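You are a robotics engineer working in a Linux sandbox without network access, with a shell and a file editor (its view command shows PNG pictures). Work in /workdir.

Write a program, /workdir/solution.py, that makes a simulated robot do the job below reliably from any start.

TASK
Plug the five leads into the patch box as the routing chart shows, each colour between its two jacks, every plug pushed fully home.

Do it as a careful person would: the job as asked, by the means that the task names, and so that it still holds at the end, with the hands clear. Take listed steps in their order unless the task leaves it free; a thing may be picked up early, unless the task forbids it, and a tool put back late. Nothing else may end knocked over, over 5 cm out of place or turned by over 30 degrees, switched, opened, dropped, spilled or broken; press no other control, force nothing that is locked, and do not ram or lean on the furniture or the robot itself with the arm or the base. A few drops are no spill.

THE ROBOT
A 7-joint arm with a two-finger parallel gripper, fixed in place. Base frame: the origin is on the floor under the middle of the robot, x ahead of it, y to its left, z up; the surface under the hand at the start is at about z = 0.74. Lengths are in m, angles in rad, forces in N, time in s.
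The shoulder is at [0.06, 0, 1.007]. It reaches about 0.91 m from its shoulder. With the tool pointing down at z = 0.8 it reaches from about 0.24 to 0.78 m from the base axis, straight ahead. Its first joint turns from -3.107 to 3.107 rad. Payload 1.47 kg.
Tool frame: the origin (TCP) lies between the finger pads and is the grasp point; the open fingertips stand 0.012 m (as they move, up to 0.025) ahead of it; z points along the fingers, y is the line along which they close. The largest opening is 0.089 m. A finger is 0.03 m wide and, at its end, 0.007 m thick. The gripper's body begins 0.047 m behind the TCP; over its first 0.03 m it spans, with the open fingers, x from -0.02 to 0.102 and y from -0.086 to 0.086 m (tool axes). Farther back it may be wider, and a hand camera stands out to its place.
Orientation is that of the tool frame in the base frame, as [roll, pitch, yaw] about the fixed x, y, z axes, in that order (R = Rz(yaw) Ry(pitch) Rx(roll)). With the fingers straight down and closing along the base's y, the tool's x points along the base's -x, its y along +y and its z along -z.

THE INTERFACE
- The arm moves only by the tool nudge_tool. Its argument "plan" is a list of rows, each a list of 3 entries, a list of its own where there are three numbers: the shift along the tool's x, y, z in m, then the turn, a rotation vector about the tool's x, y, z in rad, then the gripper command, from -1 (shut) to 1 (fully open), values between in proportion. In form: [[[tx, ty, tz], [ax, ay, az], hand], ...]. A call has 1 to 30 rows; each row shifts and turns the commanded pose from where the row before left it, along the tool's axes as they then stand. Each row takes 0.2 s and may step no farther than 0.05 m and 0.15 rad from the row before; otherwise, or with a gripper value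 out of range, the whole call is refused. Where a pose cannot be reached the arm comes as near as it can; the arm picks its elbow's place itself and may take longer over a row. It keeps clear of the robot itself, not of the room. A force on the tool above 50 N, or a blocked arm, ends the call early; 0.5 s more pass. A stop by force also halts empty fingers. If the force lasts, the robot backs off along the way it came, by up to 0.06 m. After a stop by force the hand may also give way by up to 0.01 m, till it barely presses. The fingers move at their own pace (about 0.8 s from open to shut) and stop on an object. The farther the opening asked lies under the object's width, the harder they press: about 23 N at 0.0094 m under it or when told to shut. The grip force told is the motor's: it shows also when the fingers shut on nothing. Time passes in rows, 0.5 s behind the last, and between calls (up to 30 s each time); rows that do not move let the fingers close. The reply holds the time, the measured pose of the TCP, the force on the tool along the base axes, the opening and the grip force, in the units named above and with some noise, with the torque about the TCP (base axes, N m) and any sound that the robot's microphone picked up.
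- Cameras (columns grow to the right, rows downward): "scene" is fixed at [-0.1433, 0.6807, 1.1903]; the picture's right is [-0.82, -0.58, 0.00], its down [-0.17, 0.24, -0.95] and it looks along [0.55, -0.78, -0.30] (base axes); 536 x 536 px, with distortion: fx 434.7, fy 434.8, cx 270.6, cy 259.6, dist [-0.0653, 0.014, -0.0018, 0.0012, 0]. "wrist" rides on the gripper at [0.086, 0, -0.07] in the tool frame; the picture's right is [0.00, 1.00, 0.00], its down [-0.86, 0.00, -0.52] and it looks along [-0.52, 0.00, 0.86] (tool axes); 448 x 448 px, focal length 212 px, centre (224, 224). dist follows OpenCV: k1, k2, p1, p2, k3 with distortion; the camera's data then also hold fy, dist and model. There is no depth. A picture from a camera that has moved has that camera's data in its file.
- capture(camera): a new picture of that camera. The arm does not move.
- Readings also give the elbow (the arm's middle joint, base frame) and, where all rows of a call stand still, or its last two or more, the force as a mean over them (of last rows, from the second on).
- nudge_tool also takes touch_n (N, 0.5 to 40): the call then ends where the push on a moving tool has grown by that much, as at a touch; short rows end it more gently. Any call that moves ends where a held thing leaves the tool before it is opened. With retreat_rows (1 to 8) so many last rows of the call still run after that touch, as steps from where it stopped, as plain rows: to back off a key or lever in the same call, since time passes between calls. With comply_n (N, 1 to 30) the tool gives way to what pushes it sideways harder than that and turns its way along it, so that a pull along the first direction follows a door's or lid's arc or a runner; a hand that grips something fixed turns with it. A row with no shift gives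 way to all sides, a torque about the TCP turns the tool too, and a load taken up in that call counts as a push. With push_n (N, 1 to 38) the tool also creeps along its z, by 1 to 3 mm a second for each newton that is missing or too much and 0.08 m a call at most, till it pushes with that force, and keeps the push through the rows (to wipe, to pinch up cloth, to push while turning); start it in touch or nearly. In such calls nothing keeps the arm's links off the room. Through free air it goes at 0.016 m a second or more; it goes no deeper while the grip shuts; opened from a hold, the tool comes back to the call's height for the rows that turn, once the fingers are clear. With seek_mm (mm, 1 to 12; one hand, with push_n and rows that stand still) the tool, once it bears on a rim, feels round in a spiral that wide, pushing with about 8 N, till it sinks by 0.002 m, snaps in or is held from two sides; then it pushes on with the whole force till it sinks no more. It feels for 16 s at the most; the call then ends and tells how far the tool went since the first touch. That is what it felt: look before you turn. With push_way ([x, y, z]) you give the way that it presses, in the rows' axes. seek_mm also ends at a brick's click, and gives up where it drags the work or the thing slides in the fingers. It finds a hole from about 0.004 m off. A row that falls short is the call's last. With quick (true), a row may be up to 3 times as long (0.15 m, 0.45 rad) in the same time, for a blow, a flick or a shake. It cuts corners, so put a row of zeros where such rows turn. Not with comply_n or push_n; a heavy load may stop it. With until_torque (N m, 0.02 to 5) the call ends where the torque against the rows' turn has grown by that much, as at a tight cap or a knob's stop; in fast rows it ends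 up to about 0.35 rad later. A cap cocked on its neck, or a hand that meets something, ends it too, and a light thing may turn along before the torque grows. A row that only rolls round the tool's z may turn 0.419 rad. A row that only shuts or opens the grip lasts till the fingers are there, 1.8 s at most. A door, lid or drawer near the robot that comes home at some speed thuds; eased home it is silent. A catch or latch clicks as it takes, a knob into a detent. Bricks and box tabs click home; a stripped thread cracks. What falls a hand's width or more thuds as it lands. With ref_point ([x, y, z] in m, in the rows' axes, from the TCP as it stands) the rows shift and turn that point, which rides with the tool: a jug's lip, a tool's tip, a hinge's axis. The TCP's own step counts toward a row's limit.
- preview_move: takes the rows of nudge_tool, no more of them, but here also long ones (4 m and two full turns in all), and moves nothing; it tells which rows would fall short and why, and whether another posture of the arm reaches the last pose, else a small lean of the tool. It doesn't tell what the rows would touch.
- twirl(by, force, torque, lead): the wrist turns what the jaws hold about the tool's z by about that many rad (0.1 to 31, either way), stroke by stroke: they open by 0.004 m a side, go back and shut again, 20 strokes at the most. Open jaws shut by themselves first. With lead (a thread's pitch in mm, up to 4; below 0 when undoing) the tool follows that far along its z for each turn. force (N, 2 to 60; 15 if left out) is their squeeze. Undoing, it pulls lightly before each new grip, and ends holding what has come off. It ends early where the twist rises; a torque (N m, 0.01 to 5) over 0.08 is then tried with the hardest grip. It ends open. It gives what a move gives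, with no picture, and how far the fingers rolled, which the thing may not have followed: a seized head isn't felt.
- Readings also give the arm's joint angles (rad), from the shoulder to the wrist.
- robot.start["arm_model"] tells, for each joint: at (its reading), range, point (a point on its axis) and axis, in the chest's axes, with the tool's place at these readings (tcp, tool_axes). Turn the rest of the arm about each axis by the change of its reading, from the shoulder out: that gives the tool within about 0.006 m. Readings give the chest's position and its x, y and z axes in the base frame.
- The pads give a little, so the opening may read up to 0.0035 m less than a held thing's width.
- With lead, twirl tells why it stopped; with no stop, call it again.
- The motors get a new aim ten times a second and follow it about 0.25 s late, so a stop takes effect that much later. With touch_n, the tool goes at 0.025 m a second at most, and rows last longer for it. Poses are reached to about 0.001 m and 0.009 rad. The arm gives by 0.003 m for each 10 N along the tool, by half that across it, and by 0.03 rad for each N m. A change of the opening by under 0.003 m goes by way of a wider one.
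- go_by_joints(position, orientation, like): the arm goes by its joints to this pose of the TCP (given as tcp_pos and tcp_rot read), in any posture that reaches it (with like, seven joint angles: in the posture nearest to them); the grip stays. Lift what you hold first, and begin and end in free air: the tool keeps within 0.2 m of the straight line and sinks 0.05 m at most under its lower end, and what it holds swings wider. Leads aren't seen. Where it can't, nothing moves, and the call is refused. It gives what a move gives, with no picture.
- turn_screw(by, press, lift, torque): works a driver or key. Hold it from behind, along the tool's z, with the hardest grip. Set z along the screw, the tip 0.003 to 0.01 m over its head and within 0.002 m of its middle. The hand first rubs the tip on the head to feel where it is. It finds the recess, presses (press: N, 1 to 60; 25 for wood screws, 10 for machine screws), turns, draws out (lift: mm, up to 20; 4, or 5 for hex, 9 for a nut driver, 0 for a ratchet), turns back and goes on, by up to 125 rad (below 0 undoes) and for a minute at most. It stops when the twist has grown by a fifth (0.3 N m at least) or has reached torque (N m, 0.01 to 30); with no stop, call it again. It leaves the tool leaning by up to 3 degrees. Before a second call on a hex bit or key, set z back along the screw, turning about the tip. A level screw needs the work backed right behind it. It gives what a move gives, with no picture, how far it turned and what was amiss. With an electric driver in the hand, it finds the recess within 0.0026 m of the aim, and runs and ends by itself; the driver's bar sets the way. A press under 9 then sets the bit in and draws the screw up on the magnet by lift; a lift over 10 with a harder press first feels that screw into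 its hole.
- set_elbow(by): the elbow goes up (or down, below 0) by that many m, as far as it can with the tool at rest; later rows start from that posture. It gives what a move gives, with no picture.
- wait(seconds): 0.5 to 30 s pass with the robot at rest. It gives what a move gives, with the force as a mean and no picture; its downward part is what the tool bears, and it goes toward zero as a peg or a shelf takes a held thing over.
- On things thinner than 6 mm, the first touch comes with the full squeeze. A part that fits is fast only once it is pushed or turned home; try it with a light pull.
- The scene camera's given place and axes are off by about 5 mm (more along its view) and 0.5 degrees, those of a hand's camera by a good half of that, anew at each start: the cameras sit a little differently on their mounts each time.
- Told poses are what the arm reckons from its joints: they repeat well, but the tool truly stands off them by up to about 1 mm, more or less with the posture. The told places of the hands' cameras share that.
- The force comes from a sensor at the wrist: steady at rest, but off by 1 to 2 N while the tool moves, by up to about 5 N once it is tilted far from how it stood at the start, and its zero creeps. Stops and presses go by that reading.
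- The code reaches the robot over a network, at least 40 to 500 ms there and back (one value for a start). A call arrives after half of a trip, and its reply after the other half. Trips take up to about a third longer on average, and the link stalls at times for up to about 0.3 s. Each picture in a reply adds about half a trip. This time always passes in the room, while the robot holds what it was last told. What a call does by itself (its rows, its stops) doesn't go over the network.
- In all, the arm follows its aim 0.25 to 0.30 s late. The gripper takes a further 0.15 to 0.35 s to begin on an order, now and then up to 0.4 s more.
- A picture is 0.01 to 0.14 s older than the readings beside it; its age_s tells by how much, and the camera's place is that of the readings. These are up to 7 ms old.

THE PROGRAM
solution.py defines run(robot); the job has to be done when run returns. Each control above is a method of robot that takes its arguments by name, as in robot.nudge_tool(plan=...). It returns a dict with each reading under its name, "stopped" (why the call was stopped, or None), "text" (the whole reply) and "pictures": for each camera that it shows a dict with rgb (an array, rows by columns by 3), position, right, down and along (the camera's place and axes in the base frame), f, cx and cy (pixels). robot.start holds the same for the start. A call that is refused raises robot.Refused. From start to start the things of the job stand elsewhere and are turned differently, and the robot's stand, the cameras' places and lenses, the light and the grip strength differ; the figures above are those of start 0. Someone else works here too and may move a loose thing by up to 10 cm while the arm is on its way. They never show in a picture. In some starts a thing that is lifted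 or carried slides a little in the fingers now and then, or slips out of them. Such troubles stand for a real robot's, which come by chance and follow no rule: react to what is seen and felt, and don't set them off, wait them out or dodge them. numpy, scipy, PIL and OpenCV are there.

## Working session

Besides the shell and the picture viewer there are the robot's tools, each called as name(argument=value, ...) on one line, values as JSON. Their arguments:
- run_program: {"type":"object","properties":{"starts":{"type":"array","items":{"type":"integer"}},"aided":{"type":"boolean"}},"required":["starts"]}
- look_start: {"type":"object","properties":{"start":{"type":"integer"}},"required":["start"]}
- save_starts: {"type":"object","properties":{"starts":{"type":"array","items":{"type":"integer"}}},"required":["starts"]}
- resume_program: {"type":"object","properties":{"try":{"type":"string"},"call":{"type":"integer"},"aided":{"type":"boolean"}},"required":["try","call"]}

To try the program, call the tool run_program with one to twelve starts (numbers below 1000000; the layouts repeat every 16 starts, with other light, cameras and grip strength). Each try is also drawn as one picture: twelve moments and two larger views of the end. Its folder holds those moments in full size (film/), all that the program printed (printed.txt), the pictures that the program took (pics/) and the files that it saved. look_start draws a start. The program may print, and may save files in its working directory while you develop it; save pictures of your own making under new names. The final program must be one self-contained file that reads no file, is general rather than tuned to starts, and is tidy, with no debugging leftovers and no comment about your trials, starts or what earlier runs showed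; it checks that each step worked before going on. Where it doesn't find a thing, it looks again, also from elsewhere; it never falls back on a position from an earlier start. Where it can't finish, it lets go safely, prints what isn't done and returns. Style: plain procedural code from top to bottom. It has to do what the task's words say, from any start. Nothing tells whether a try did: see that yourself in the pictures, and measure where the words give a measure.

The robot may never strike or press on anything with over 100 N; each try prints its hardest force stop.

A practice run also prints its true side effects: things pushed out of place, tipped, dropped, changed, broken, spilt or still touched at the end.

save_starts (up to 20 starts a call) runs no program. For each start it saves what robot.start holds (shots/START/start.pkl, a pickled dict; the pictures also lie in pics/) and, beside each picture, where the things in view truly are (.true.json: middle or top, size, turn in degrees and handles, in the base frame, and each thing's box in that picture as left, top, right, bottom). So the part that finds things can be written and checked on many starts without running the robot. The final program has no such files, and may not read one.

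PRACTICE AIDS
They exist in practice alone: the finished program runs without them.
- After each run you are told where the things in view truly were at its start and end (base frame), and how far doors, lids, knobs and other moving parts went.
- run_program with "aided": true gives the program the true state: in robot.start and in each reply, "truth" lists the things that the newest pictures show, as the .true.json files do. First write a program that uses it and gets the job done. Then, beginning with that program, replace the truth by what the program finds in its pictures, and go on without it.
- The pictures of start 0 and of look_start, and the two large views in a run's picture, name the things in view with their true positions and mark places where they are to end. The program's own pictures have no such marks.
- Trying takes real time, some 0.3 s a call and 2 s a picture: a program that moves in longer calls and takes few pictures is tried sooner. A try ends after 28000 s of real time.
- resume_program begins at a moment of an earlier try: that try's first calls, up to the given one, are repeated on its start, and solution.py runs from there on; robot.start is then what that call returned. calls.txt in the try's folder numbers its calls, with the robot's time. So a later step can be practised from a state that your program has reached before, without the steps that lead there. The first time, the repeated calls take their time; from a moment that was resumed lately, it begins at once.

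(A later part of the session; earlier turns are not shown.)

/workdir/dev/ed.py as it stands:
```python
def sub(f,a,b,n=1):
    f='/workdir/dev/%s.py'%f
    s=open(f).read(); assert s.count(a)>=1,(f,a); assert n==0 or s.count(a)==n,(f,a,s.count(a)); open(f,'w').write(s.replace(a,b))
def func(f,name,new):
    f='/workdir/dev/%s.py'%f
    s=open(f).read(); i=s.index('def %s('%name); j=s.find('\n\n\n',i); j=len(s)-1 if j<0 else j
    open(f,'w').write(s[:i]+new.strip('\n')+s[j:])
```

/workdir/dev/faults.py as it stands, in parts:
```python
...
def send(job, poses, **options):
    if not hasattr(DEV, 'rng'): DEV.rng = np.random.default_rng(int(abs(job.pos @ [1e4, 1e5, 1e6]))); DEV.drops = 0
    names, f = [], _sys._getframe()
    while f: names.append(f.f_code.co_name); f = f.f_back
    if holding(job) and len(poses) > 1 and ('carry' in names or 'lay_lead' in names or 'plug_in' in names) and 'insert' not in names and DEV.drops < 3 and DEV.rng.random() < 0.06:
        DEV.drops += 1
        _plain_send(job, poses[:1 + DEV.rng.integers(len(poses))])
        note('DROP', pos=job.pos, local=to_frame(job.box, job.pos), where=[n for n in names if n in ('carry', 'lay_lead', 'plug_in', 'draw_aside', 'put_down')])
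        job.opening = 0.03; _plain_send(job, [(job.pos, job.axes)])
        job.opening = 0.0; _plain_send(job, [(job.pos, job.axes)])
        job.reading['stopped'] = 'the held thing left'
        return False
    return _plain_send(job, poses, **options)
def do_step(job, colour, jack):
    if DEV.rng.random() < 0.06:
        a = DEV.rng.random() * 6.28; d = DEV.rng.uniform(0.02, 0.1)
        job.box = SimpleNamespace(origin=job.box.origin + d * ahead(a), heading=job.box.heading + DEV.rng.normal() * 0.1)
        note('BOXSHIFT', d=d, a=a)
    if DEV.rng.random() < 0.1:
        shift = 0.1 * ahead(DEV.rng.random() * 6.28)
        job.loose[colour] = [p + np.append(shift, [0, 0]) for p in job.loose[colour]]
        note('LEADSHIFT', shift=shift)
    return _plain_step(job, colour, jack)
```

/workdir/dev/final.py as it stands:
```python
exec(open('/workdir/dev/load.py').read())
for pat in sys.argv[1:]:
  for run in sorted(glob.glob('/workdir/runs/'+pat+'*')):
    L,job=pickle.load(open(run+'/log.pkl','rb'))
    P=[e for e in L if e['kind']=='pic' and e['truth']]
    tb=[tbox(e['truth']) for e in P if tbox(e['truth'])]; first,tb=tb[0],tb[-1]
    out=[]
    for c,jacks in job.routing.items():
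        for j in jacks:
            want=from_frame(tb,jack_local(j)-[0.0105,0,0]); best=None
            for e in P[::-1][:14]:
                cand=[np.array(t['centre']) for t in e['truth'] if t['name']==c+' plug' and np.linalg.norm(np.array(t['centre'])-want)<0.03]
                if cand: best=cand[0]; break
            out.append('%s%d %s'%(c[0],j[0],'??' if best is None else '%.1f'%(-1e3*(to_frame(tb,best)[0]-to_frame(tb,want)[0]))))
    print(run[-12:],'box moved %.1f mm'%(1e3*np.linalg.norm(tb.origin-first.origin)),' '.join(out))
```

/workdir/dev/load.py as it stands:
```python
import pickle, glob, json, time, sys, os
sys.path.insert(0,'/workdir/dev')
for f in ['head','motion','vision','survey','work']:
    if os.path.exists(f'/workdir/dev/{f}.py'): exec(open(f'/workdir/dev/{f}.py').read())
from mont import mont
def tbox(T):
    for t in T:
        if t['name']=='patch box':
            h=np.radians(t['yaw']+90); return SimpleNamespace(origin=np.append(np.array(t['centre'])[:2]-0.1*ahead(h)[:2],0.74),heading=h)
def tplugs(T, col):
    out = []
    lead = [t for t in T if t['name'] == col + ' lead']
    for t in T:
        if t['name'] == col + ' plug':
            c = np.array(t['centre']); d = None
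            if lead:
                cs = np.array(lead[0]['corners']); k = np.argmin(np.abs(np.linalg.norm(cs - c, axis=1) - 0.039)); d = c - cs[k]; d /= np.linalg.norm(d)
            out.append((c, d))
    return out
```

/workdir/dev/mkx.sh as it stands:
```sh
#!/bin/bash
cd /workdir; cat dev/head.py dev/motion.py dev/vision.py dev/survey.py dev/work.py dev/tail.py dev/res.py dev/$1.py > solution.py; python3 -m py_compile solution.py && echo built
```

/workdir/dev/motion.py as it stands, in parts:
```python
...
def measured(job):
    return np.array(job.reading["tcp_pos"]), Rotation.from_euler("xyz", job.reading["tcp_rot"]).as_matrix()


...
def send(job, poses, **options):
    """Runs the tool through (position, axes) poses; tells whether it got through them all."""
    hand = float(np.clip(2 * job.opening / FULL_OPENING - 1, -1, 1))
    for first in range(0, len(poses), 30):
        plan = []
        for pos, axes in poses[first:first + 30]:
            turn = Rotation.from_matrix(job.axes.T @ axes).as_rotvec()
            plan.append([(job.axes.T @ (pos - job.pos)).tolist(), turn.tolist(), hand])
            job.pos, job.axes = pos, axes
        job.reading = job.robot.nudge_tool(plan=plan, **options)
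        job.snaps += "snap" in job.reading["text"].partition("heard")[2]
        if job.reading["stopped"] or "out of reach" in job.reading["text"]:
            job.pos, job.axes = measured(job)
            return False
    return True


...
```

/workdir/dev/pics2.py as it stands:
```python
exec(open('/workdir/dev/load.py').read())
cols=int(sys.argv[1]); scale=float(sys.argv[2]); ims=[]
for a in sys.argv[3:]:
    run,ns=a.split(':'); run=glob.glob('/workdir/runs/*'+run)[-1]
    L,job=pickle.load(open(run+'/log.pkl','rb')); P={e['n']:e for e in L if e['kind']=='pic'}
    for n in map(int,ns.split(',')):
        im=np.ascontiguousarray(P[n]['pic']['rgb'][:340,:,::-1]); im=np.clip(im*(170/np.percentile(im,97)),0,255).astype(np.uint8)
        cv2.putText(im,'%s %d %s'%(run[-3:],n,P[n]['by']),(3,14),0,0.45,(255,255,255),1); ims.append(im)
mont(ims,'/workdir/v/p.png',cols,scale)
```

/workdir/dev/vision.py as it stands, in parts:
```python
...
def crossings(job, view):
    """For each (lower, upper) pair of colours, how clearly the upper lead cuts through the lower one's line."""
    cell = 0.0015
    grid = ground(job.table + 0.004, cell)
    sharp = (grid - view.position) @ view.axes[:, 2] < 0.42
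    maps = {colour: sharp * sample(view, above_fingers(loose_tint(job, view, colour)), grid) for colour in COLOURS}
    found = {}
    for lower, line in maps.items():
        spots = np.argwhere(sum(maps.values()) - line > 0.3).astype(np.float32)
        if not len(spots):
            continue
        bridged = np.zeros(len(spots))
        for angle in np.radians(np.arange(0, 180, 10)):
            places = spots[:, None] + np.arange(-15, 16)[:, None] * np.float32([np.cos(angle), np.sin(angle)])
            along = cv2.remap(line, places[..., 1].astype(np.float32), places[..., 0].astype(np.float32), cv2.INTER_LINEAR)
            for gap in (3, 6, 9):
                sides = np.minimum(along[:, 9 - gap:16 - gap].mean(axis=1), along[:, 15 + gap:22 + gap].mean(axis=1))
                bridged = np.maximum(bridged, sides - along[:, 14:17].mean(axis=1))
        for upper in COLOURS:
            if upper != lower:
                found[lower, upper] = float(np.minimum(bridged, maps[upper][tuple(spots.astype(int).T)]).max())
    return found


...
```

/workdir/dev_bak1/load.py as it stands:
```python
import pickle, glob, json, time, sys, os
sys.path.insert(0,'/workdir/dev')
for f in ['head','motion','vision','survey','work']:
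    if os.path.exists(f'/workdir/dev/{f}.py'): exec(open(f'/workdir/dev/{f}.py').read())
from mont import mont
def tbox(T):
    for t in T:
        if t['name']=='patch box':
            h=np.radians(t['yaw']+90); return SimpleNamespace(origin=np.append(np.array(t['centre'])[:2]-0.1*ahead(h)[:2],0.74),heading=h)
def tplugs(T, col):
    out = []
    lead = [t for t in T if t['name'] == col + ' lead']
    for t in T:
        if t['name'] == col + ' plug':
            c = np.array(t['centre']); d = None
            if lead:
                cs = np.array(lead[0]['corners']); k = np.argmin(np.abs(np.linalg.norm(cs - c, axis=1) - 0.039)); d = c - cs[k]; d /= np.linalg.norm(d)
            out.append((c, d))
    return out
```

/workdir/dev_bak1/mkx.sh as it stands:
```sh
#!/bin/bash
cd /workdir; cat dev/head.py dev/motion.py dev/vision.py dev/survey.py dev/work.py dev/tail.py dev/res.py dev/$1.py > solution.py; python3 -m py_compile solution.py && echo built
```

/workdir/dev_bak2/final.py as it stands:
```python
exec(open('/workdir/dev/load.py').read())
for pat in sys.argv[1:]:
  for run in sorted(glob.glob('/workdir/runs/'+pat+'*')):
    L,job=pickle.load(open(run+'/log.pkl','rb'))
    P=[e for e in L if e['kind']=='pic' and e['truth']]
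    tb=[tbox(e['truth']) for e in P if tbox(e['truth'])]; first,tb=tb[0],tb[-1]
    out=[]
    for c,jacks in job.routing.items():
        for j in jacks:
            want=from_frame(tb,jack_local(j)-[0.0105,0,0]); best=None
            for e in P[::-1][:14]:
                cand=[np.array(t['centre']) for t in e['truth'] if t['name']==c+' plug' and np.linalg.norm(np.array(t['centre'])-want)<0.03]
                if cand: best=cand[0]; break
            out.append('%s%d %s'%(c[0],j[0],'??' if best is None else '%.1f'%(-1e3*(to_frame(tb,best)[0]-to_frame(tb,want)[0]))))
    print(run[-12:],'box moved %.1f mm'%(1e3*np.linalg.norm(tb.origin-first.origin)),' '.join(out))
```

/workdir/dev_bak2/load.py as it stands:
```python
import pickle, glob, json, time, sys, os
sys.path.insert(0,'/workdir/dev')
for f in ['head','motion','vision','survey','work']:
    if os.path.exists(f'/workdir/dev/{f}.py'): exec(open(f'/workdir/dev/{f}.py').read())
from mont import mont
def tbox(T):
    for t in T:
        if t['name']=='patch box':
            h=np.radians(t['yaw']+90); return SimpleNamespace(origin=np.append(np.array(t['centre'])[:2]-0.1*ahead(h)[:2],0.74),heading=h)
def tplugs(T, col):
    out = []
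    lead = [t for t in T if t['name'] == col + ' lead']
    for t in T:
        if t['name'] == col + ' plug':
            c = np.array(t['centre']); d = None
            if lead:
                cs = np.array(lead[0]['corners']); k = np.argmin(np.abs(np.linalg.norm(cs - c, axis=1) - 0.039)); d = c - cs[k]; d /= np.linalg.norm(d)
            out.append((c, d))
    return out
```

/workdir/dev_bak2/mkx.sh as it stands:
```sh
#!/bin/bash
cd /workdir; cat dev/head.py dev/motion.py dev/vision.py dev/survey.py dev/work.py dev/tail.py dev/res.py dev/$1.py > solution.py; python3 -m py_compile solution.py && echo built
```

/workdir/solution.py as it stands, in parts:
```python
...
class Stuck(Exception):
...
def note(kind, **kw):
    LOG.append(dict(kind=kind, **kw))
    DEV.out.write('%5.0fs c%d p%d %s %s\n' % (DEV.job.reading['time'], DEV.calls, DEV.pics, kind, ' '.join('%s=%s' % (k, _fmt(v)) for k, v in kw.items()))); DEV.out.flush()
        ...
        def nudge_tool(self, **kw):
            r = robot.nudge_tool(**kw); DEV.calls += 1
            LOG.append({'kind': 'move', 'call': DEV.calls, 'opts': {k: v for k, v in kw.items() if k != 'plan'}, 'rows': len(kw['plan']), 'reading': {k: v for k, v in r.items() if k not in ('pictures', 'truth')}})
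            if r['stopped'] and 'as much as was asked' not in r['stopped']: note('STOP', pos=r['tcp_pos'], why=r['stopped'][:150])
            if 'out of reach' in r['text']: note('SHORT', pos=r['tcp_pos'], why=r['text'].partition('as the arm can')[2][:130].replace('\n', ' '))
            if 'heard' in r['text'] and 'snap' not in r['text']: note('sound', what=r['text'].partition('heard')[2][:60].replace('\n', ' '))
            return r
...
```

View /workdir/v/p.png

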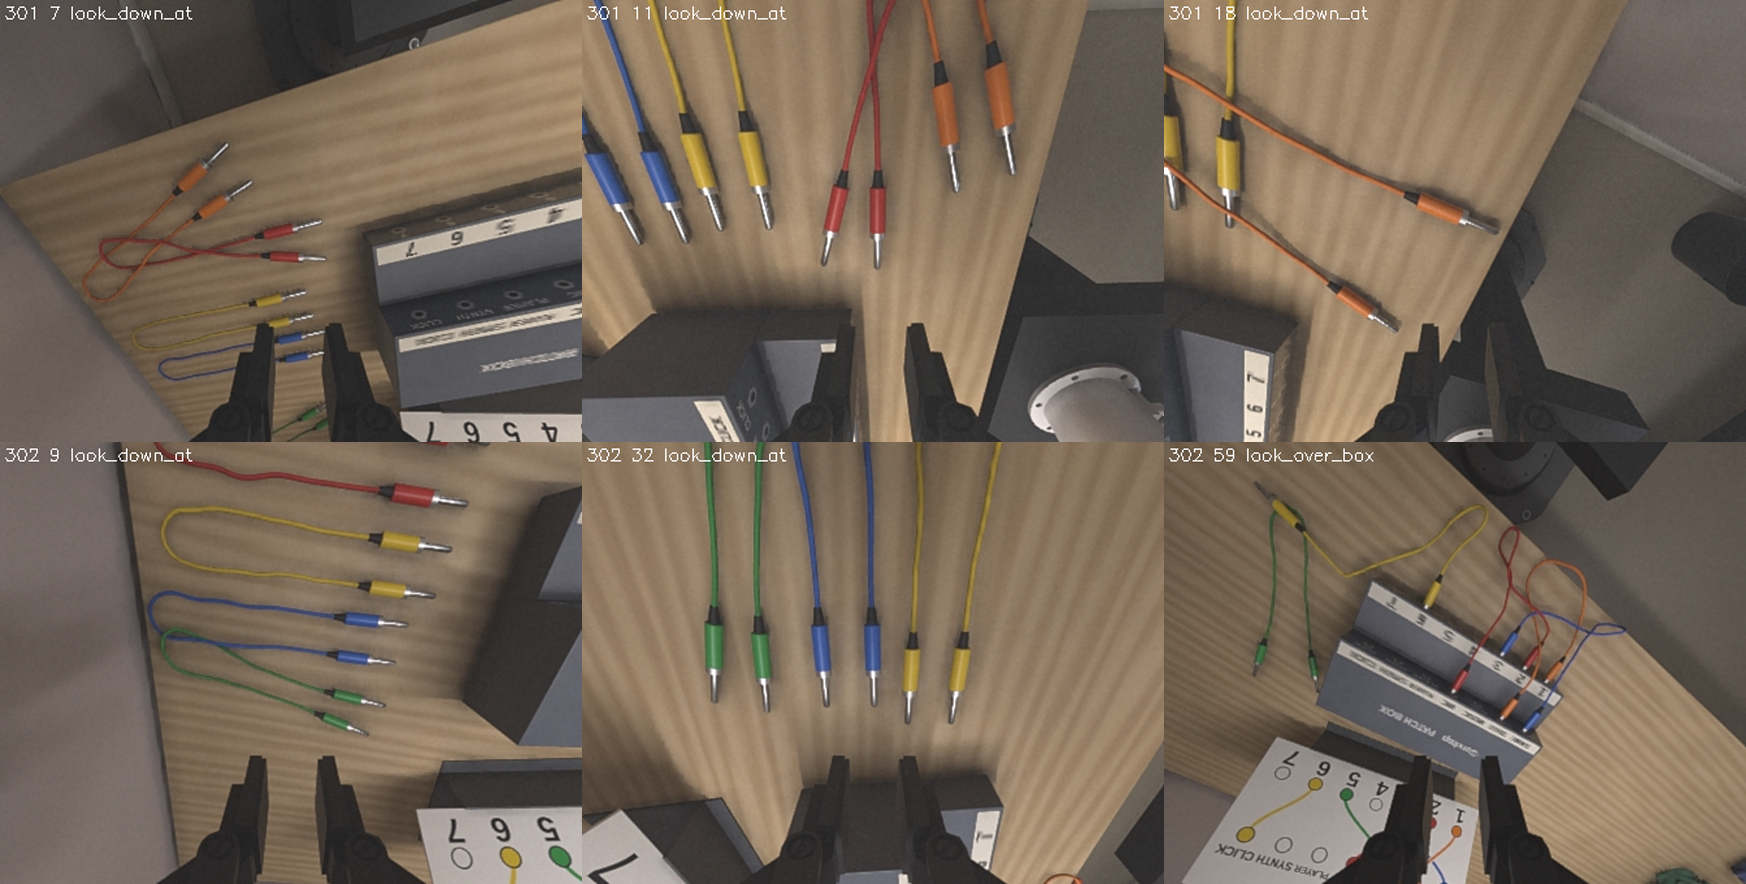

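```bash
cd /workdir && python3 - <<'EOF'
exec(open('dev/ed.py').read())
sub('motion','''        job.reading = job.robot.nudge_tool(plan=plan, **options)
        job.snaps +=''','''        try:
            job.reading = job.robot.nudge_tool(plan=plan, **options)
        except job.robot.Refused:
            job.pos, job.axes = measured(job)
            return False
        job.snaps +=''')
sub('vision','line > 0.3).astype(np.float32)','line > 0.3)[:30000].astype(np.float32)')
EOF
cat > dev/mkfinal.sh <<'EOF'
#!/bin/bash
cd /workdir; cat dev/head.py dev/motion.py dev/vision.py dev/survey.py dev/work.py | grep -v '^ *note(' | grep -v '# dev$' > solution.py
python3 -m py_compile solution.py && echo built final && wc -l solution.py
python3 - <<'PY'
import ast,re
src=open('/workdir/solution.py').read(); t=ast.parse(src)
names=[n.id for n in ast.walk(t) if isinstance(n,ast.Name) and isinstance(n.ctx,ast.Load)]
for n in t.body:
    if isinstance(n,ast.FunctionDef) and n.name not in names and n.name!='run': print('unused function',n.name)
    if isinstance(n,ast.Assign):
        for m in ast.walk(n.targets[0]):
            if isinstance(m,ast.Name) and m.id not in names: print('unused constant',m.id)
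for f in ast.walk(t):
    if isinstance(f,ast.FunctionDef):
        loads={n.id for n in ast.walk(f) if isinstance(n,ast.Name) and isinstance(n.ctx,ast.Load)}
        for n in ast.walk(f):
            if isinstance(n,ast.Name) and isinstance(n.ctx,ast.Store) and n.id not in loads and n.id!='_': print('unused local',f.name,n.id)
        for a in f.args.args:
            if a.arg not in loads: print('unused arg',f.name,a.arg)
print('longest lines',sorted([(len(l),i+1) for i,l in enumerate(src.split('\n'))])[-12:])
PY
EOF
bash dev/mkfinal.sh; rm -rf __pycache__
```

```text
built final
1255 solution.py
longest lines [(128, 788), (129, 501), (130, 476), (130, 965), (131, 1150), (132, 820), (133, 269), (133, 499), (135, 600), (141, 1015), (145, 599), (148, 832)]
```

```bash
cd /workdir && sed -i 's/DEV.drops < 3 and DEV.rng.random() < 0.06/DEV.drops < 3 and DEV.rng.random() < 0.05/; s/if DEV.rng.random() < 0.06:/if DEV.rng.random() < 0.04:/' dev/faults.py && bash dev/mkx.sh faults
```

```text
built
```

run_program(starts=[321,323,327,328,329,331,333,335], aided=true)

```text
start 321: the program ran to its end; ended at 1862 s after 804 calls; force stops 0; side effects: none; picture: runs/026_start321/film.png
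truly, at the start (base frame, m): blue lead middle [0.592, -0.313, 0.742]; blue plug middle [0.572, -0.171, 0.746], turned -10.0 degrees; blue plug middle [0.612, -0.171, 0.746], turned -6.0 degrees; orange lead middle [0.312, -0.335, 0.742]; orange plug middle [0.328, -0.193, 0.746], turned 170.0 degrees; orange plug middle [0.366, -0.203, 0.746], turned -166.0 degrees; green lead middle [0.693, -0.291, 0.742]; green plug middle [0.69, -0.147, 0.746], turned -14.0 degrees; green plug middle [0.73, -0.152, 0.746], turned -178.0 degrees; red lead middle [0.395, -0.336, 0.742]; red plug middle [0.417, -0.194, 0.746], turned -23.0 degrees; red plug middle [0.455, -0.205, 0.746], turned -171.0 degrees; yellow lead middle [0.525, -0.301, 0.742]; yellow plug middle [0.502, -0.159, 0.746], turned -174.0 degrees; yellow plug middle [0.542, -0.158, 0.746], turned -143.0 degrees
truly, at the end (base frame, m): blue lead middle [0.414, 0.196, 0.804]; blue plug middle [0.539, 0.293, 0.818], turned 96.0 degrees; blue plug middle [0.472, 0.188, 0.766], turned -86.0 degrees; orange lead middle [0.381, 0.213, 0.782]; orange plug middle [0.459, 0.283, 0.766], turned -83.0 degrees; orange plug middle [0.545, 0.245, 0.818], turned -83.0 degrees; green lead middle [0.428, 0.085, 0.772]; green plug middle [0.484, 0.092, 0.766], turned 103.0 degrees; green plug middle [0.551, 0.198, 0.818], turned 97.0 degrees; red lead middle [0.408, 0.178, 0.778]; red plug middle [0.466, 0.235, 0.766], turned 97.0 degrees; red plug middle [0.557, 0.15, 0.818], turned 97.0 degrees; yellow lead middle [0.41, -0.017, 0.771]; yellow plug middle [0.49, 0.045, 0.766], turned -85.0 degrees; yellow plug middle [0.576, 0.007, 0.818], turned -84.0 degrees; patch box middle [0.588, 0.154, 0.792], turned -83.0 degrees
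All five leads are plugged in.

start 323: the program ran to its end; ended at 1403 s after 576 calls; force stops 0; side effects: none; picture: runs/026_start323/film.png
truly, at the start (base frame, m): blue lead middle [0.503, -0.251, 0.742]; blue plug middle [0.474, -0.11, 0.746], turned -5.0 degrees; blue plug middle [0.514, -0.107, 0.746], turned -3.0 degrees; orange lead middle [0.236, -0.296, 0.742]; orange plug middle [0.235, -0.152, 0.746], turned 174.0 degrees; orange plug middle [0.275, -0.158, 0.746], turned -25.0 degrees; green lead middle [0.64, -0.279, 0.742]; green plug middle [0.589, -0.145, 0.746], turned 6.0 degrees; green plug middle [0.628, -0.136, 0.746], turned -158.0 degrees; red lead middle [0.25, -0.184, 0.747]; red plug middle [0.265, -0.047, 0.746], turned 178.0 degrees; red plug middle [0.308, -0.053, 0.746], turned 154.0 degrees; yellow lead middle [0.394, -0.248, 0.742]; yellow plug middle [0.393, -0.105, 0.746], turned 177.0 degrees; yellow plug middle [0.433, -0.11, 0.746], turned -152.0 degrees
truly, at the end (base frame, m): blue lead middle [0.344, 0.194, 0.787]; blue plug middle [0.461, 0.292, 0.818], turned -95.0 degrees; blue plug middle [0.369, 0.206, 0.766], turned -115.0 degrees; orange lead middle [0.288, 0.279, 0.779]; orange plug middle [0.455, 0.244, 0.818], turned 83.0 degrees; orange plug middle [0.381, 0.302, 0.766], turned 80.0 degrees; green lead middle [0.343, 0.154, 0.798]; green plug middle [0.357, 0.111, 0.766], turned -101.0 degrees; green plug middle [0.449, 0.196, 0.818], turned 83.0 degrees; red lead middle [0.296, 0.181, 0.778]; red plug middle [0.375, 0.254, 0.766], turned -97.0 degrees; red plug middle [0.443, 0.149, 0.818], turned -97.0 degrees; yellow lead middle [0.27, 0.002, 0.763]; yellow plug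 middle [0.425, 0.006, 0.818], turned 83.0 degrees; yellow plug middle [0.351, 0.064, 0.766], turned 85.0 degrees; patch box middle [0.474, 0.145, 0.792], turned -97.0 degrees
All five leads are plugged in.

start 327: the program ran to its end; ended at 1722 s after 706 calls; force stops 0; side effects: none; picture: runs/026_start327/film.png
truly, at the start (base frame, m): blue lead middle [0.502, -0.392, 0.742]; blue plug middle [0.472, -0.251, 0.746], turned -5.0 degrees; blue plug middle [0.512, -0.249, 0.746], turned -15.0 degrees; orange lead middle [0.258, -0.342, 0.742]; orange plug middle [0.242, -0.2, 0.746], turned -177.0 degrees; orange plug middle [0.282, -0.201, 0.746], turned -146.0 degrees; green lead middle [0.599, -0.305, 0.742]; green plug middle [0.604, -0.162, 0.746], turned -17.0 degrees; green plug middle [0.643, -0.169, 0.746], turned 179.0 degrees; red lead middle [0.337, -0.377, 0.742]; red plug middle [0.321, -0.235, 0.746], turned -8.0 degrees; red plug middle [0.361, -0.236, 0.746], turned -156.0 degrees; yellow lead middle [0.41, -0.374, 0.742]; yellow plug middle [0.398, -0.231, 0.746], turned -178.0 degrees; yellow plug middle [0.438, -0.233, 0.746], turned -148.0 degrees; patch box middle [0.445, 0.072, 0.792], turned -81.0 degrees
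truly, at the end (base frame, m): blue lead middle [0.251, 0.107, 0.776]; blue plug middle [0.328, 0.101, 0.766], turned 104.0 degrees; blue plug middle [0.392, 0.209, 0.818], turned -80.0 degrees; orange lead middle [0.264, 0.226, 0.771]; orange plug middle [0.399, 0.161, 0.818], turned 98.0 degrees; orange plug middle [0.313, 0.196, 0.766], turned -88.0 degrees; green lead middle [0.29, -0.003, 0.781]; green plug middle [0.343, 0.006, 0.766], turned -83.0 degrees; green plug middle [0.407, 0.114, 0.818], turned -81.0 degrees; red lead middle [0.264, 0.164, 0.767]; red plug middle [0.34, 0.026, 0.755], turned -26.0 degrees; red plug middle [0.32, 0.149, 0.766], turned -80.0 degrees; yellow lead middle [0.273, -0.106, 0.77]; yellow plug middle [0.351, -0.041, 0.766], turned -83.0 degrees; yellow plug middle [0.438, -0.076, 0.818], turned -80.0 degrees; patch box middle [0.445, 0.072, 0.792], turned -81.0 degrees
Not done: the red plug is not home in upper jack 4

start 328: the program ran to its end; ended at 1287 s after 510 calls; force stops 0; side effects: none; picture: runs/026_start328/film.png
truly, at the start (base frame, m): blue lead middle [0.496, -0.472, 0.742]; blue plug middle [0.472, -0.33, 0.746], turned -7.0 degrees; blue plug middle [0.512, -0.329, 0.746], turned -4.0 degrees; orange lead middle [0.221, -0.48, 0.742]; orange plug middle [0.216, -0.337, 0.746], turned 179.0 degrees; orange plug middle [0.255, -0.341, 0.746], turned -151.0 degrees; green lead middle [0.621, -0.435, 0.742]; green plug middle [0.643, -0.293, 0.746], turned -24.0 degrees; green plug middle [0.682, -0.305, 0.746], turned 172.0 degrees; red lead middle [0.34, -0.498, 0.742]; red plug middle [0.317, -0.356, 0.746], turned -5.0 degrees; red plug middle [0.357, -0.358, 0.746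], turned -174.0 degrees; yellow lead middle [0.418, -0.463, 0.742]; yellow plug middle [0.398, -0.321, 0.746], turned -175.0 degrees; yellow plug middle [0.438, -0.321, 0.746], turned -80.0 degrees
truly, at the end (base frame, m): blue lead middle [0.304, 0.127, 0.764]; blue plug middle [0.35, 0.029, 0.766], turned -115.0 degrees; blue plug middle [0.462, 0.085, 0.818], turned -112.0 degrees; orange lead middle [0.301, 0.129, 0.773]; orange plug middle [0.443, 0.041, 0.818], turned 67.0 degrees; orange plug middle [0.388, 0.117, 0.766], turned -113.0 degrees; green lead middle [0.312, -0.004, 0.776]; green plug middle [0.313, -0.06, 0.766], turned -116.0 degrees; green plug middle [0.424, -0.003, 0.818], turned 67.0 degrees; red lead middle [0.29, 0.091, 0.777]; red plug middle [0.405, -0.047, 0.818], turned 68.0 degrees; red plug middle [0.369, 0.073, 0.766], turned 67.0 degrees; yellow lead middle [0.246, -0.155, 0.77]; yellow plug middle [0.294, -0.104, 0.766], turned -115.0 degrees; yellow plug middle [0.349, -0.179, 0.818], turned -113.0 degrees; patch box middle [0.434, -0.059, 0.792], turned -113.0 degrees
All five leads are plugged in.

start 329: the program ran to its end; ended at 1577 s after 657 calls; force stops 0; side effects: none; picture: runs/026_start329/film.png
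truly, at the start (base frame, m): blue lead middle [0.483, -0.322, 0.742]; blue plug middle [0.469, -0.179, 0.746], turned -10.0 degrees; blue plug middle [0.509, -0.181, 0.746], turned -8.0 degrees; orange lead middle [0.259, -0.191, 0.744]; orange plug middle [0.229, -0.052, 0.746], turned -176.0 degrees; orange plug middle [0.269, -0.051, 0.746], turned -111.0 degrees; green lead middle [0.552, -0.344, 0.742]; green plug middle [0.556, -0.201, 0.746], turned -17.0 degrees; green plug middle [0.596, -0.207, 0.746], turned -180.0 degrees; red lead middle [0.25, -0.302, 0.742]; red plug middle [0.236, -0.159, 0.746], turned -13.0 degrees; red plug middle [0.276, -0.161, 0.747], turned -179.0 degrees; yellow lead middle [0.383, -0.308, 0.742]; yellow plug middle [0.348, -0.169, 0.746], turned -169.0 degrees; yellow plug middle [0.388, -0.165, 0.746], turned -139.0 degrees
truly, at the end (base frame, m): blue lead middle [0.353, 0.271, 0.778]; blue plug middle [0.461, 0.252, 0.818], turned -103.0 degrees; blue plug middle [0.362, 0.177, 0.766], turned -103.0 degrees; orange lead middle [0.29, 0.234, 0.769]; orange plug middle [0.451, 0.205, 0.818], turned 77.0 degrees; orange plug middle [0.384, 0.27, 0.766], turned -112.0 degrees; green lead middle [0.322, 0.173, 0.786]; green plug middle [0.34, 0.083, 0.766], turned -107.0 degrees; green plug middle [0.44, 0.159, 0.818], turned -102.0 degrees; red lead middle [0.292, 0.195, 0.767]; red plug middle [0.373, 0.223, 0.766], turned 63.0 degrees; red plug middle [0.429, 0.112, 0.818], turned -104.0 degrees; yellow lead middle [0.308, 0.042, 0.791]; yellow plug middle [0.329, 0.037, 0.766], turned -123.0 degrees; yellow plug middle [0.396, -0.028, 0.818], turned 77.0 degrees; patch box middle [0.459, 0.105, 0.792], turned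 -103.0 degrees
All five leads are plugged in.

start 331: the program ran to its end; ended at 2537 s after 1077 calls; force stops 0; side effects: pb orange lead b on the floor; picture: runs/026_start331/film.png
truly, at the start (base frame, m): blue lead middle [0.594, -0.309, 0.743]; blue plug middle [0.556, -0.179, 0.746], turned -180.0 degrees; blue plug middle [0.616, -0.156, 0.747], turned 20.0 degrees; orange lead middle [0.349, -0.33, 0.742]; orange plug middle [0.327, -0.188, 0.746], turned -167.0 degrees; orange plug middle [0.367, -0.188, 0.746], turned -134.0 degrees; green lead middle [0.631, -0.22, 0.743]; green plug middle [0.688, -0.086, 0.746], turned 146.0 degrees; green plug middle [0.722, -0.11, 0.746], turned 152.0 degrees; red lead middle [0.279, -0.177, 0.734]; red plug middle [0.33, -0.044, 0.746], turned 149.0 degrees; red plug middle [0.364, -0.064, 0.746], turned 149.0 degrees; yellow lead middle [0.462, -0.271, 0.742]; yellow plug middle [0.425, -0.132, 0.746], turned -168.0 degrees; yellow plug middle [0.465, -0.128, 0.746], turned -138.0 degrees
truly, at the end (base frame, m): blue lead middle [0.371, 0.167, 0.768]; blue plug middle [0.424, 0.166, 0.766], turned 90.0 degrees; blue plug middle [0.507, 0.259, 0.818], turned -90.0 degrees; orange lead middle [0.226, -0.076, 0.03]; orange plug middle [0.058, -0.167, 0.051], turned -39.0 degrees; green lead middle [0.402, 0.07, 0.792]; green plug middle [0.504, 0.163, 0.818], turned 88.0 degrees; green plug middle [0.422, 0.069, 0.766], turned 89.0 degrees; red lead middle [0.394, 0.207, 0.775]; red plug middle [0.425, 0.213, 0.766], turned 89.0 degrees; red plug middle [0.503, 0.115, 0.818], turned -90.0 degrees; yellow lead middle [0.349, -0.05, 0.764]; yellow plug middle [0.5, -0.029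, 0.818], turned 87.0 degrees; yellow plug middle [0.421, 0.021, 0.766], turned -98.0 degrees; patch box middle [0.534, 0.115, 0.792], turned -91.0 degrees
Not done: the orange plug is not home in lower jack 1; the orange plug is not home in upper jack 2

start 333: the program ran to its end; ended at 1374 s after 607 calls; force stops 0; side effects: none; picture: runs/026_start333/film.png
truly, at the start (base frame, m): blue lead middle [0.491, -0.403, 0.742]; blue plug middle [0.471, -0.261, 0.746], turned -8.0 degrees; blue plug middle [0.511, -0.261, 0.746], turned -6.0 degrees; orange lead middle [0.291, -0.431, 0.744]; orange plug middle [0.222, -0.304, 0.746], turned -158.0 degrees; orange plug middle [0.258, -0.294, 0.746], turned -164.0 degrees; green lead middle [0.736, -0.388, 0.742]; green plug middle [0.648, -0.275, 0.746], turned 23.0 degrees; green plug middle [0.683, -0.255, 0.746], turned -141.0 degrees; red lead middle [0.301, -0.37, 0.747]; red plug middle [0.309, -0.232, 0.746], turned 178.0 degrees; red plug middle [0.345, -0.235, 0.746], turned 161.0 degrees; yellow lead middle [0.418, -0.413, 0.742]; yellow plug middle [0.398, -0.271, 0.746], turned -175.0 degrees; yellow plug middle [0.438, -0.271, 0.746], turned -80.0 degrees
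truly, at the end (base frame, m): blue lead middle [0.263, 0.146, 0.787]; blue plug middle [0.325, 0.08, 0.766], turned 91.0 degrees; blue plug middle [0.405, 0.176, 0.818], turned -90.0 degrees; orange lead middle [0.259, 0.188, 0.773]; orange plug middle [0.405, 0.128, 0.818], turned 89.0 degrees; orange plug middle [0.325, 0.176, 0.766], turned 91.0 degrees; green lead middle [0.278, -0.022, 0.774]; green plug middle [0.405, 0.08, 0.818], turned -86.0 degrees; green plug middle [0.325, -0.016, 0.766], turned 91.0 degrees; red lead middle [0.262, 0.126, 0.775]; red plug middle [0.325, 0.128, 0.766], turned -88.0 degrees; red plug middle [0.405, 0.032, 0.818], turned 90.0 degrees; yellow lead middle [0.258, -0.143, 0.765]; yellow plug middle [0.405, -0.112, 0.818], turned 97.0 degrees; yellow plug middle [0.325, -0.064, 0.766], turned 90.0 degrees; patch box middle [0.436, 0.032, 0.792], turned -90.0 degrees
All five leads are plugged in.

start 335: the program ran to its end; ended at 1288 s after 552 calls; force stops 0; side effects: none; picture: runs/026_start335/film.png
truly, at the start (base frame, m): blue lead middle [0.507, -0.293, 0.742]; blue plug middle [0.472, -0.153, 0.746], turned -2.0 degrees; blue plug middle [0.512, -0.149, 0.746], turned 1.0 degrees; orange lead middle [0.252, -0.23, 0.742]; orange plug middle [0.233, -0.088, 0.746], turned -176.0 degrees; orange plug middle [0.274, -0.089, 0.746], turned -145.0 degrees; green lead middle [0.602, -0.32, 0.742]; green plug middle [0.629, -0.179, 0.746], turned -26.0 degrees; green plug middle [0.667, -0.191, 0.746], turned 171.0 degrees; red lead middle [0.346, -0.319, 0.742]; red plug middle [0.31, -0.18, 0.746], turned 1.0 degrees; red plug middle [0.35, -0.176, 0.746], turned -147.0 degrees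; yellow lead middle [0.426, -0.3, 0.742]; yellow plug middle [0.391, -0.161, 0.746], turned -169.0 degrees; yellow plug middle [0.431, -0.157, 0.746], turned -138.0 degrees
truly, at the end (base frame, m): blue lead middle [0.275, 0.199, 0.773]; blue plug middle [0.367, 0.14, 0.766], turned 108.0 degrees; blue plug middle [0.424, 0.251, 0.818], turned -78.0 degrees; orange lead middle [0.29, 0.232, 0.777]; orange plug middle [0.434, 0.205, 0.818], turned 103.0 degrees; orange plug middle [0.346, 0.233, 0.766], turned -77.0 degrees; green lead middle [0.322, 0.04, 0.775]; green plug middle [0.388, 0.047, 0.766], turned 105.0 degrees; green plug middle [0.445, 0.158, 0.818], turned -77.0 degrees; red lead middle [0.319, 0.193, 0.772]; red plug middle [0.356, 0.187, 0.766], turned 107.0 degrees; red plug middle [0.456, 0.111, 0.818], turned 100.0 degrees; yellow lead middle [0.326, -0.069, 0.771]; yellow plug middle [0.399, 0.0, 0.766], turned 122.0 degrees; yellow plug middle [0.488, -0.029, 0.818], turned -80.0 degrees; patch box middle [0.486, 0.118, 0.792], turned -77.0 degrees
All five leads are plugged in.
```

```bash
cd /workdir && python3 dev/brief.py 026_start327 | cut -c1-260; python3 dev/brief.py 026_start331 | cut -c1-220 | head -70; python3 dev/final.py 026
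```

```text
== 026_start327 end 1720s c704 p154 seeks 9 Not done: the red plug is not home in upper jack 4
 table 0.7404
46s c27 p9 orange,(0,0) take0.95 spot[0.04,0.33] r0.120 box9+0 h2/0 push1 28.2 seek 3.8 p2(2.7 s0 11N) p2(-0.8 s1 11N) p2(-1.4 s1 17N) seat-1.0
145s c62 p16 red,(0,1) take0.96 spot[-0.04,0.39] r0.067
      c78 p20 DROP pos=[0.3221, -0.2504, 0.8954] local=[-0.0737, -0.2964, 0.155] where=(carry, lay_lead)
      c79 p20 sound what=: thud
      c80 p20 SNAG pos=[0.3221, -0.2504, 0.8954] why=the held thing left seatNONE
      c85 p21 FAILED step=(red, (0, 1))
184s c85 p21 red,(0,1) EFFORT1 take0.96 GRIP a2.4 w12.9 spot[-0.03,0.4] r0.068 box9+1 HAND-1/6 push1 29.2 seek 7.3 p2(5.7 s0 16N) p2(4.9 s0 17N) p2(3.7 s0 18N) p2(2.4 s0 18N) p2(1.2 s0 18N) p2(-0.9 s0 18N) p2(-2.4 s0 18N)
      c127 p28 NOSNAP jack=(0, 1) spot[-0.06,0.32] r0.050
      c128 p28 PUTDOWN pose=[0.235, 0.355, 0.7469, 1.7013, 0.0]
      c130 p28 DROP pos=[0.2558, 0.3105, 0.8952] local=[-0.0502, 0.2678, 0.1548] where=(carry, put_down)
      c131 p28 sound what=: thud
      c132 p28 SNAG pos=[0.2558, 0.3105, 0.8952] why=the held thing left
      c132 p28 PUTDOWN pose=[0.2696, 0.1403, 0.7882, 0.1592, 0.0]
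      c135 p28 FAILED step=(red, (0, 1))
317s c135 p28 red,(0,1)
      c142 p30 CLEAR shares=() take0.94 spot[0.1,0.28] r0.048 box9+1 h-1/1 push1 15.6 p2(3.4 s0 10N) p2(-0.3 s1 10N) p2(-0.8 s1 16N) seat-1.0
430s c176 p36 blue,(0,2) take0.89 spot[-0.09,-0.19] r0.096 box8+2 h2/0 push1 27.4 seek 7.5 p2(3.6 s0 9N) p2(-0.8 s1 8N) p2(-1.3 s1 17N) seat-0.5
533s c215 p43 red,(1,3) take0.96 box8+3 h0/0
      c232 p48 DROP pos=[0.3605, 0.056, 0.8811] local=[0.0128, 0.0, 0.1407] where=(plug_in) seatNONE
      c240 p49 FAILED step=(red, (1, 3))
588s c240 p49 red,(1,3) EFFORT1 EFFORT2
      c256 p54 FAILED step=(red, (1, 3))
628s c256 p54 red,(1,3)
      c261 p55 UNPLUG jack=(0, 1) GRIP a11.0 w21.7 seat-1.0
      c271 p56 FAILED step=(red, (1, 3))
662s c271 p56 red,(1,3) EFFORT1 EFFORT2
      c293 p62 FAILED step=(red, (1, 3))
723s c293 p62 red,(1,3)
      c297 p63 UNPLUG jack=(0, 1) GRIP a10.1 w21.7 seat-0.5
      c308 p64 FAILED step=(red, (1, 3))
756s c308 p64 red,(1,3) EFFORT1 EFFORT2
      c329 p70 FAILED step=(red, (1, 3))
815s c329 p70 red,(1,3)
      c329 p70 LEADSHIFT shift=[-0.0991, 0.0135, 0.0]
      c334 p71 UNPLUG jack=(0, 1) GRIP a9.7 w21.7 seat-1.0
      c344 p72 FAILED step=(red, (1, 3))
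848s c344 p72 red,(1,3) EFFORT1 EFFORT2
      c368 p78 FAILED step=(red, (1, 3))
910s c368 p78 red,(1,3)
      c373 p79 UNPLUG jack=(0, 1) GRIP a9.1 w21.7 seat-1.0
      c384 p80 FAILED step=(red, (1, 3))
945s c384 p80 red,(1,3) EFFORT1 EFFORT2
      c405 p86 FAILED step=(red, (1, 3))
1003s c405 p86 red,(1,3)
      c409 p87 UNPLUG jack=(0, 1) GRIP a8.2 w21.7 seat-1.0
      c420 p88 FAILED step=(red, (1, 3))
1037s c420 p88 red,(1,3) EFFORT1 EFFORT2
      c440 p94 FAILED step=(red, (1, 3))
1094s c440 p94 red,(1,3)
      c444 p95 UNPLUG jack=(0, 1) GRIP a8.1 w21.7 seat-1.0
      c455 p96 FAILED step=(red, (1, 3))
1128s c455 p96 red,(1,3) EFFORT1 EFFORT2
      c476 p102 FAILED step=(red, (1, 3))
1186s c476 p102 orange,(1,1) take0.96
      c491 p106 ASIDE side=1.0000 box5+2 h1/1 push1 27.5 seek 0.5 p2(0.4 s0 9N) p2(-1.5 s1 13N) p2(-1.9 s1 18N) seat-0.5
1280s c511 p109 blue,(1,0) take0.93 box3+4 h-1/-0 push1 27.7 seek 0.8 p2(0.7 s0 9N) p2(-1.5 s1 14N) p2(-1.7 s1 16N) seat-1.5
1354s c543 p116 yellow,(0,5) take0.94 spot[-0.09,-0.3] r0.081 box5+4 h0/0 push1 17.5 seek 1.3 p2(1.2 s0 9N) p2(-1.2 s1 14N) p2(-1.4 s1 17N) seat-0.5
1458s c581 p123 green,(0,4) take0.96 spot[0.07,-0.32] r0.118 box4+5 h0/0 push1 27.4 seek 8.3 p2(1.1 s0 9N) p2(-1.8 s1 12N) p2(-2.1 s1 16N) p2(-2.2 s1 19N) seat-1.5
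1558s c620 p130 green,(1,2) take0.95 box4+6 h-1/1 push1 27.7 seek 0.9 p2(0.9 s0 9N) p2(-1.6 s1 14N) p2(-2.0 s1 17N) seat-1.0
1624s c650 p137 yellow,(1,6) take0.95 box3+4 h-2/-1 push1 27.9 seek 4.3 p2(1.2 s0 11N) p2(-0.9 s1 15N) p2(-1.1 s1 18N) seat0.0
1690s c681 p144 inspect,(9,9) seat0.5 seat-0.5 seat-0.5 seat0.0 seat-0.5 seat-1.0 seat-0.5 seat-0.5 seat-1.0
== 026_start331 end 2534s c1075 p303 seeks 4 Not done: the orange plug is not home in lower jack 1; the orange plug is not home in upper jack 2
 table 0.7395
40s c24 p9 red,(0,1) take0.98 spot[-0.09,0.29] r0.070 box10+0 h-0/0 push1 11.0 p2(1.2 s0 9N) p2(-1.0 s1 13N) p2(-1.1 s1 18N) seat-2.0
152s c64 p16 orange,(0,0) take0.93 spot[-0.08,-0.17] r0.068 box8+1 h-1/1
      c91 p21 DROP pos=[0.3694, 0.2622, 0.8453] local=[-0.0659, 0.144, 0.1058] where=(plug_in)
      c92 p21 sound what=: thud seatNONE
      c101 p22 FAILED step=(orange, (0, 0))
261s c101 p22 orange,(0,0) take0.95 spot[-0.09,-0.05] r0.057 box8+1 h-1/1
      c129 p27 DROP pos=[0.3693, 0.2622, 0.7872] local=[-0.0661, 0.1441, 0.0477] where=(plug_in) seatNONE
      c136 p28 FAILED step=(orange, (0, 0))
369s c136 p28 orange,(0,0) take0.94 spot[-0.08,-0.17] r0.068
      c158 p32 DROP pos=[0.379, -0.1336, 1.2501] local=[-0.047, -0.2515, 0.5106] where=(lay_lead)
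      c159 p32 sound what=: thud
      c160 p32 sound what=: thud, thud seatNONE
      c166 p33 FAILED step=(orange, (0, 0))
456s c166 p33 blue,(0,2) take0.92 spot[-0.09,-0.27] r0.039 box9+1 h-2/-0 push1 11.7 p2(2.7 s0 9N) p2(-0.0 s1 14N) p2(-0.1 s1 16N) p2(-0.3 s1 19N) seat-1.5
573s c206 p40 orange,(0,0)
      c242 p55 FAILED step=(orange, (0, 0))
642s c242 p55 orange,(0,0)
      c242 p55 LEADSHIFT shift=[-0.0127, 0.0992, 0.0]
      c246 p56 CABLE colour=orange
      c262 p63 FAILED step=(orange, (0, 0))
676s c262 p63 orange,(0,0)
      c262 p63 LEADSHIFT shift=[-0.0957, 0.0291, 0.0]
      c298 p78 FAILED step=(orange, (0, 0))
740s c298 p78 orange,(0,0)
      c300 p79 CABLE colour=orange
      c316 p86 FAILED step=(orange, (0, 0))
770s c316 p86 orange,(0,0)
      c351 p101 FAILED step=(orange, (0, 0))
831s c351 p101 red,(1,3) take0.96 box9+2 h-2/-1 push1 28.4 seek 8.5 p2(0.8 s1 11N) p2(-0.8 s1 15N) p2(-1.1 s1 17N) seat-2.0
897s c380 p108 blue,(1,0) EFFORT1 take0.90 box4+3 h-2/0 push1 10.6 p2(2.4 s0 9N) p2(-1.4 s1 10N) p2(-1.6 s1 18N) seat-2.5
986s c416 p117 yellow,(0,5) take0.93 spot[-0.05,-0.31] r0.050 box6+4 h-2/0 push1 16.0 p2(8.0 s0 23N)
      c445 p123 NOSNAP jack=(0, 5) spot[-0.02,-0.38] r0.035
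      c446 p123 PUTDOWN pose=[0.4, -0.265, 0.746, -1.4315, 0.0]
      c455 p123 FAILED step=(yellow, (0, 5))
1122s c455 p123 yellow,(0,5)
      c461 p125 CLEAR shares=((red, 0.0004), (blue, 0.0000)) take0.92 spot[0.05,-0.39] r0.061 box6+4 h-2/-1 push1 29.1 seek 10.2 p2(1.8 s0 10N) p2(-0.7 s1 12N) p2(-1.0 s1 18N) seat-1.0
1246s c496 p131 green,(0,4) take0.97 GRIP a11.3 w21.6
      c517 p134 FAILED step=(green, (0, 4))
1294s c517 p134 green,(0,4) take0.97 GRIP a11.4 w21.6
      c531 p137 FAILED step=(green, (0, 4))
1318s c531 p137 green,(0,4) EFFORT1 EFFORT1 EFFORT2 EFFORT2
      c555 p147 FAILED step=(green, (0, 4))
1360s c555 p147 green,(0,4)
      c558 p148 CABLE colour=green GRIP a0.0 w3.6 spot[-0.06,0.27] r0.096 spot[-0.11,0.19] r0.047
      c574 p150 PUTDOWN pose=[0.325, 0.31, 0.746, 1.7192, 0.0]
      c582 p150 FAILED step=(green, (0, 4))
1459s c582 p150 green,(0,4) take0.64 GRIP a4.7 w21.6
      c604 p153 FAILED step=(green, (0, 4))
1495s c604 p153 green,(0,4) take0.95 GRIP a5.9 w21.2
      c619 p156 FAILED step=(green, (0, 4))
1526s c619 p156 green,(0,4)
      c622 p157 CABLE colour=green GRIP a0.0 w2.9 spot[-0.1,0.28] r0.053 spot[0.08,-0.26] r0.045
      c637 p159 PUTDOWN pose=[0.505, -0.15, 0.746, -0.9914, 0.0]
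      c644 p159 FAILED step=(green, (0, 4))
1633s c644 p159 green,(0,4) EFFORT1 EFFORT1 EFFORT2 EFFORT2
      c674 p171 FAILED step=(green, (0, 4))
1702s c674 p171 yellow,(1,6) take0.92 box3+3 h-2/-1 push1 28.7 seek -0.4 p2(-0.6 s1 9N) p2(-1.5 s1 15N) p2(-1.7 s1 19N) seat-1.0
1769s c704 p178 green,(0,4)
      c708 p179 CABLE colour=green GRIP a0.0 w3.2 spot[0.03,-0.35] r0.087 spot[-0.05,-0.27] r0.061
      c724 p181 PUTDOWN pose=[0.375, -0.155, 0.746, -1.508, 0.0]
      c731 p181 FAILED step=(green, (0, 4))
1867s c731 p181 green,(0,4) take0.94 spot[0.01,-0.31] r0.051 box4+5 HAND-4/4 push1 30.4 seek 14.0 p2(4.7 s0 13N) p2(1.9 s0 12N) p2(-0.3 s1 13N) p2(-0.7 s1 17N) seat-2.0
1988s c771 p188 green,(1,2) take0.97 box4+7 h-2/-1 push1 10.8 p2(1.7 s0 10N) p2(-0.8 s1 13N) p2(-1.2 s1 18N) seat-2.0
2065s c801 p195 orange,(0,0)
      c805 p196 CABLE colour=orange
      c823 p203 FAILED step=(orange, (0, 0))
2106s c823 p203 orange,(0,0)
      c859 p218 FAILED step=(orange, (0, 0))
026_start321 box moved 0.0 mm r0 0.7 r1 0.8 o0 1.8 o1 1.1 y0 0.1 y1 -0.7 g0 0.3 g1 0.9 b0 0.5 b1 1.2
026_start323 box moved 1.0 mm r0 1.0 r1 0.8 o0 0.9 o1 0.4 y0 1.7 y1 1.2 g0 1.5 g1 0.5 b0 1.2 b1 0.3
026_start327 box moved 0.0 mm r0 0.9 r1 ?? o0 0.5 o1 1.0 y0 0.0 y1 -0.4 g0 0.6 g1 0.5 b0 0.5 b1 0.4
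026_start328 box moved 0.0 mm r0 0.9 r1 0.9 o0 0.6 o1 0.3 y0 0.8 y1 0.9 g0 0.5 g1 0.6 b0 1.2 b1 -0.0
026_start329 box moved 0.0 mm r0 -0.2 r1 0.3 o0 -0.3 o1 -0.2 y0 0.9 y1 1.0 g0 0.5 g1 0.2 b0 0.2 b1 0.6
026_start331 box moved 0.0 mm r0 0.2 r1 0.5 o0 ?? o1 ?? y0 0.8 y1 1.0 g0 0.7 g1 0.3 b0 0.4 b1 -1.0
026_start333 box moved 0.0 mm r0 0.5 r1 0.5 o0 0.5 o1 0.5 y0 0.5 y1 0.5 g0 0.5 g1 0.5 b0 0.5 b1 0.5
026_start335 box moved 0.0 mm r0 0.6 r1 0.3 o0 0.0 o1 0.6 y0 0.8 y1 0.6 g0 1.0 g1 0.5 b0 0.5 b1 -0.0
```

```bash
cd /workdir && python3 dev/pics2.py 3 1.3 327:49,50,51,56 331:151,152,153,155,161
```

```text
(no output)
```

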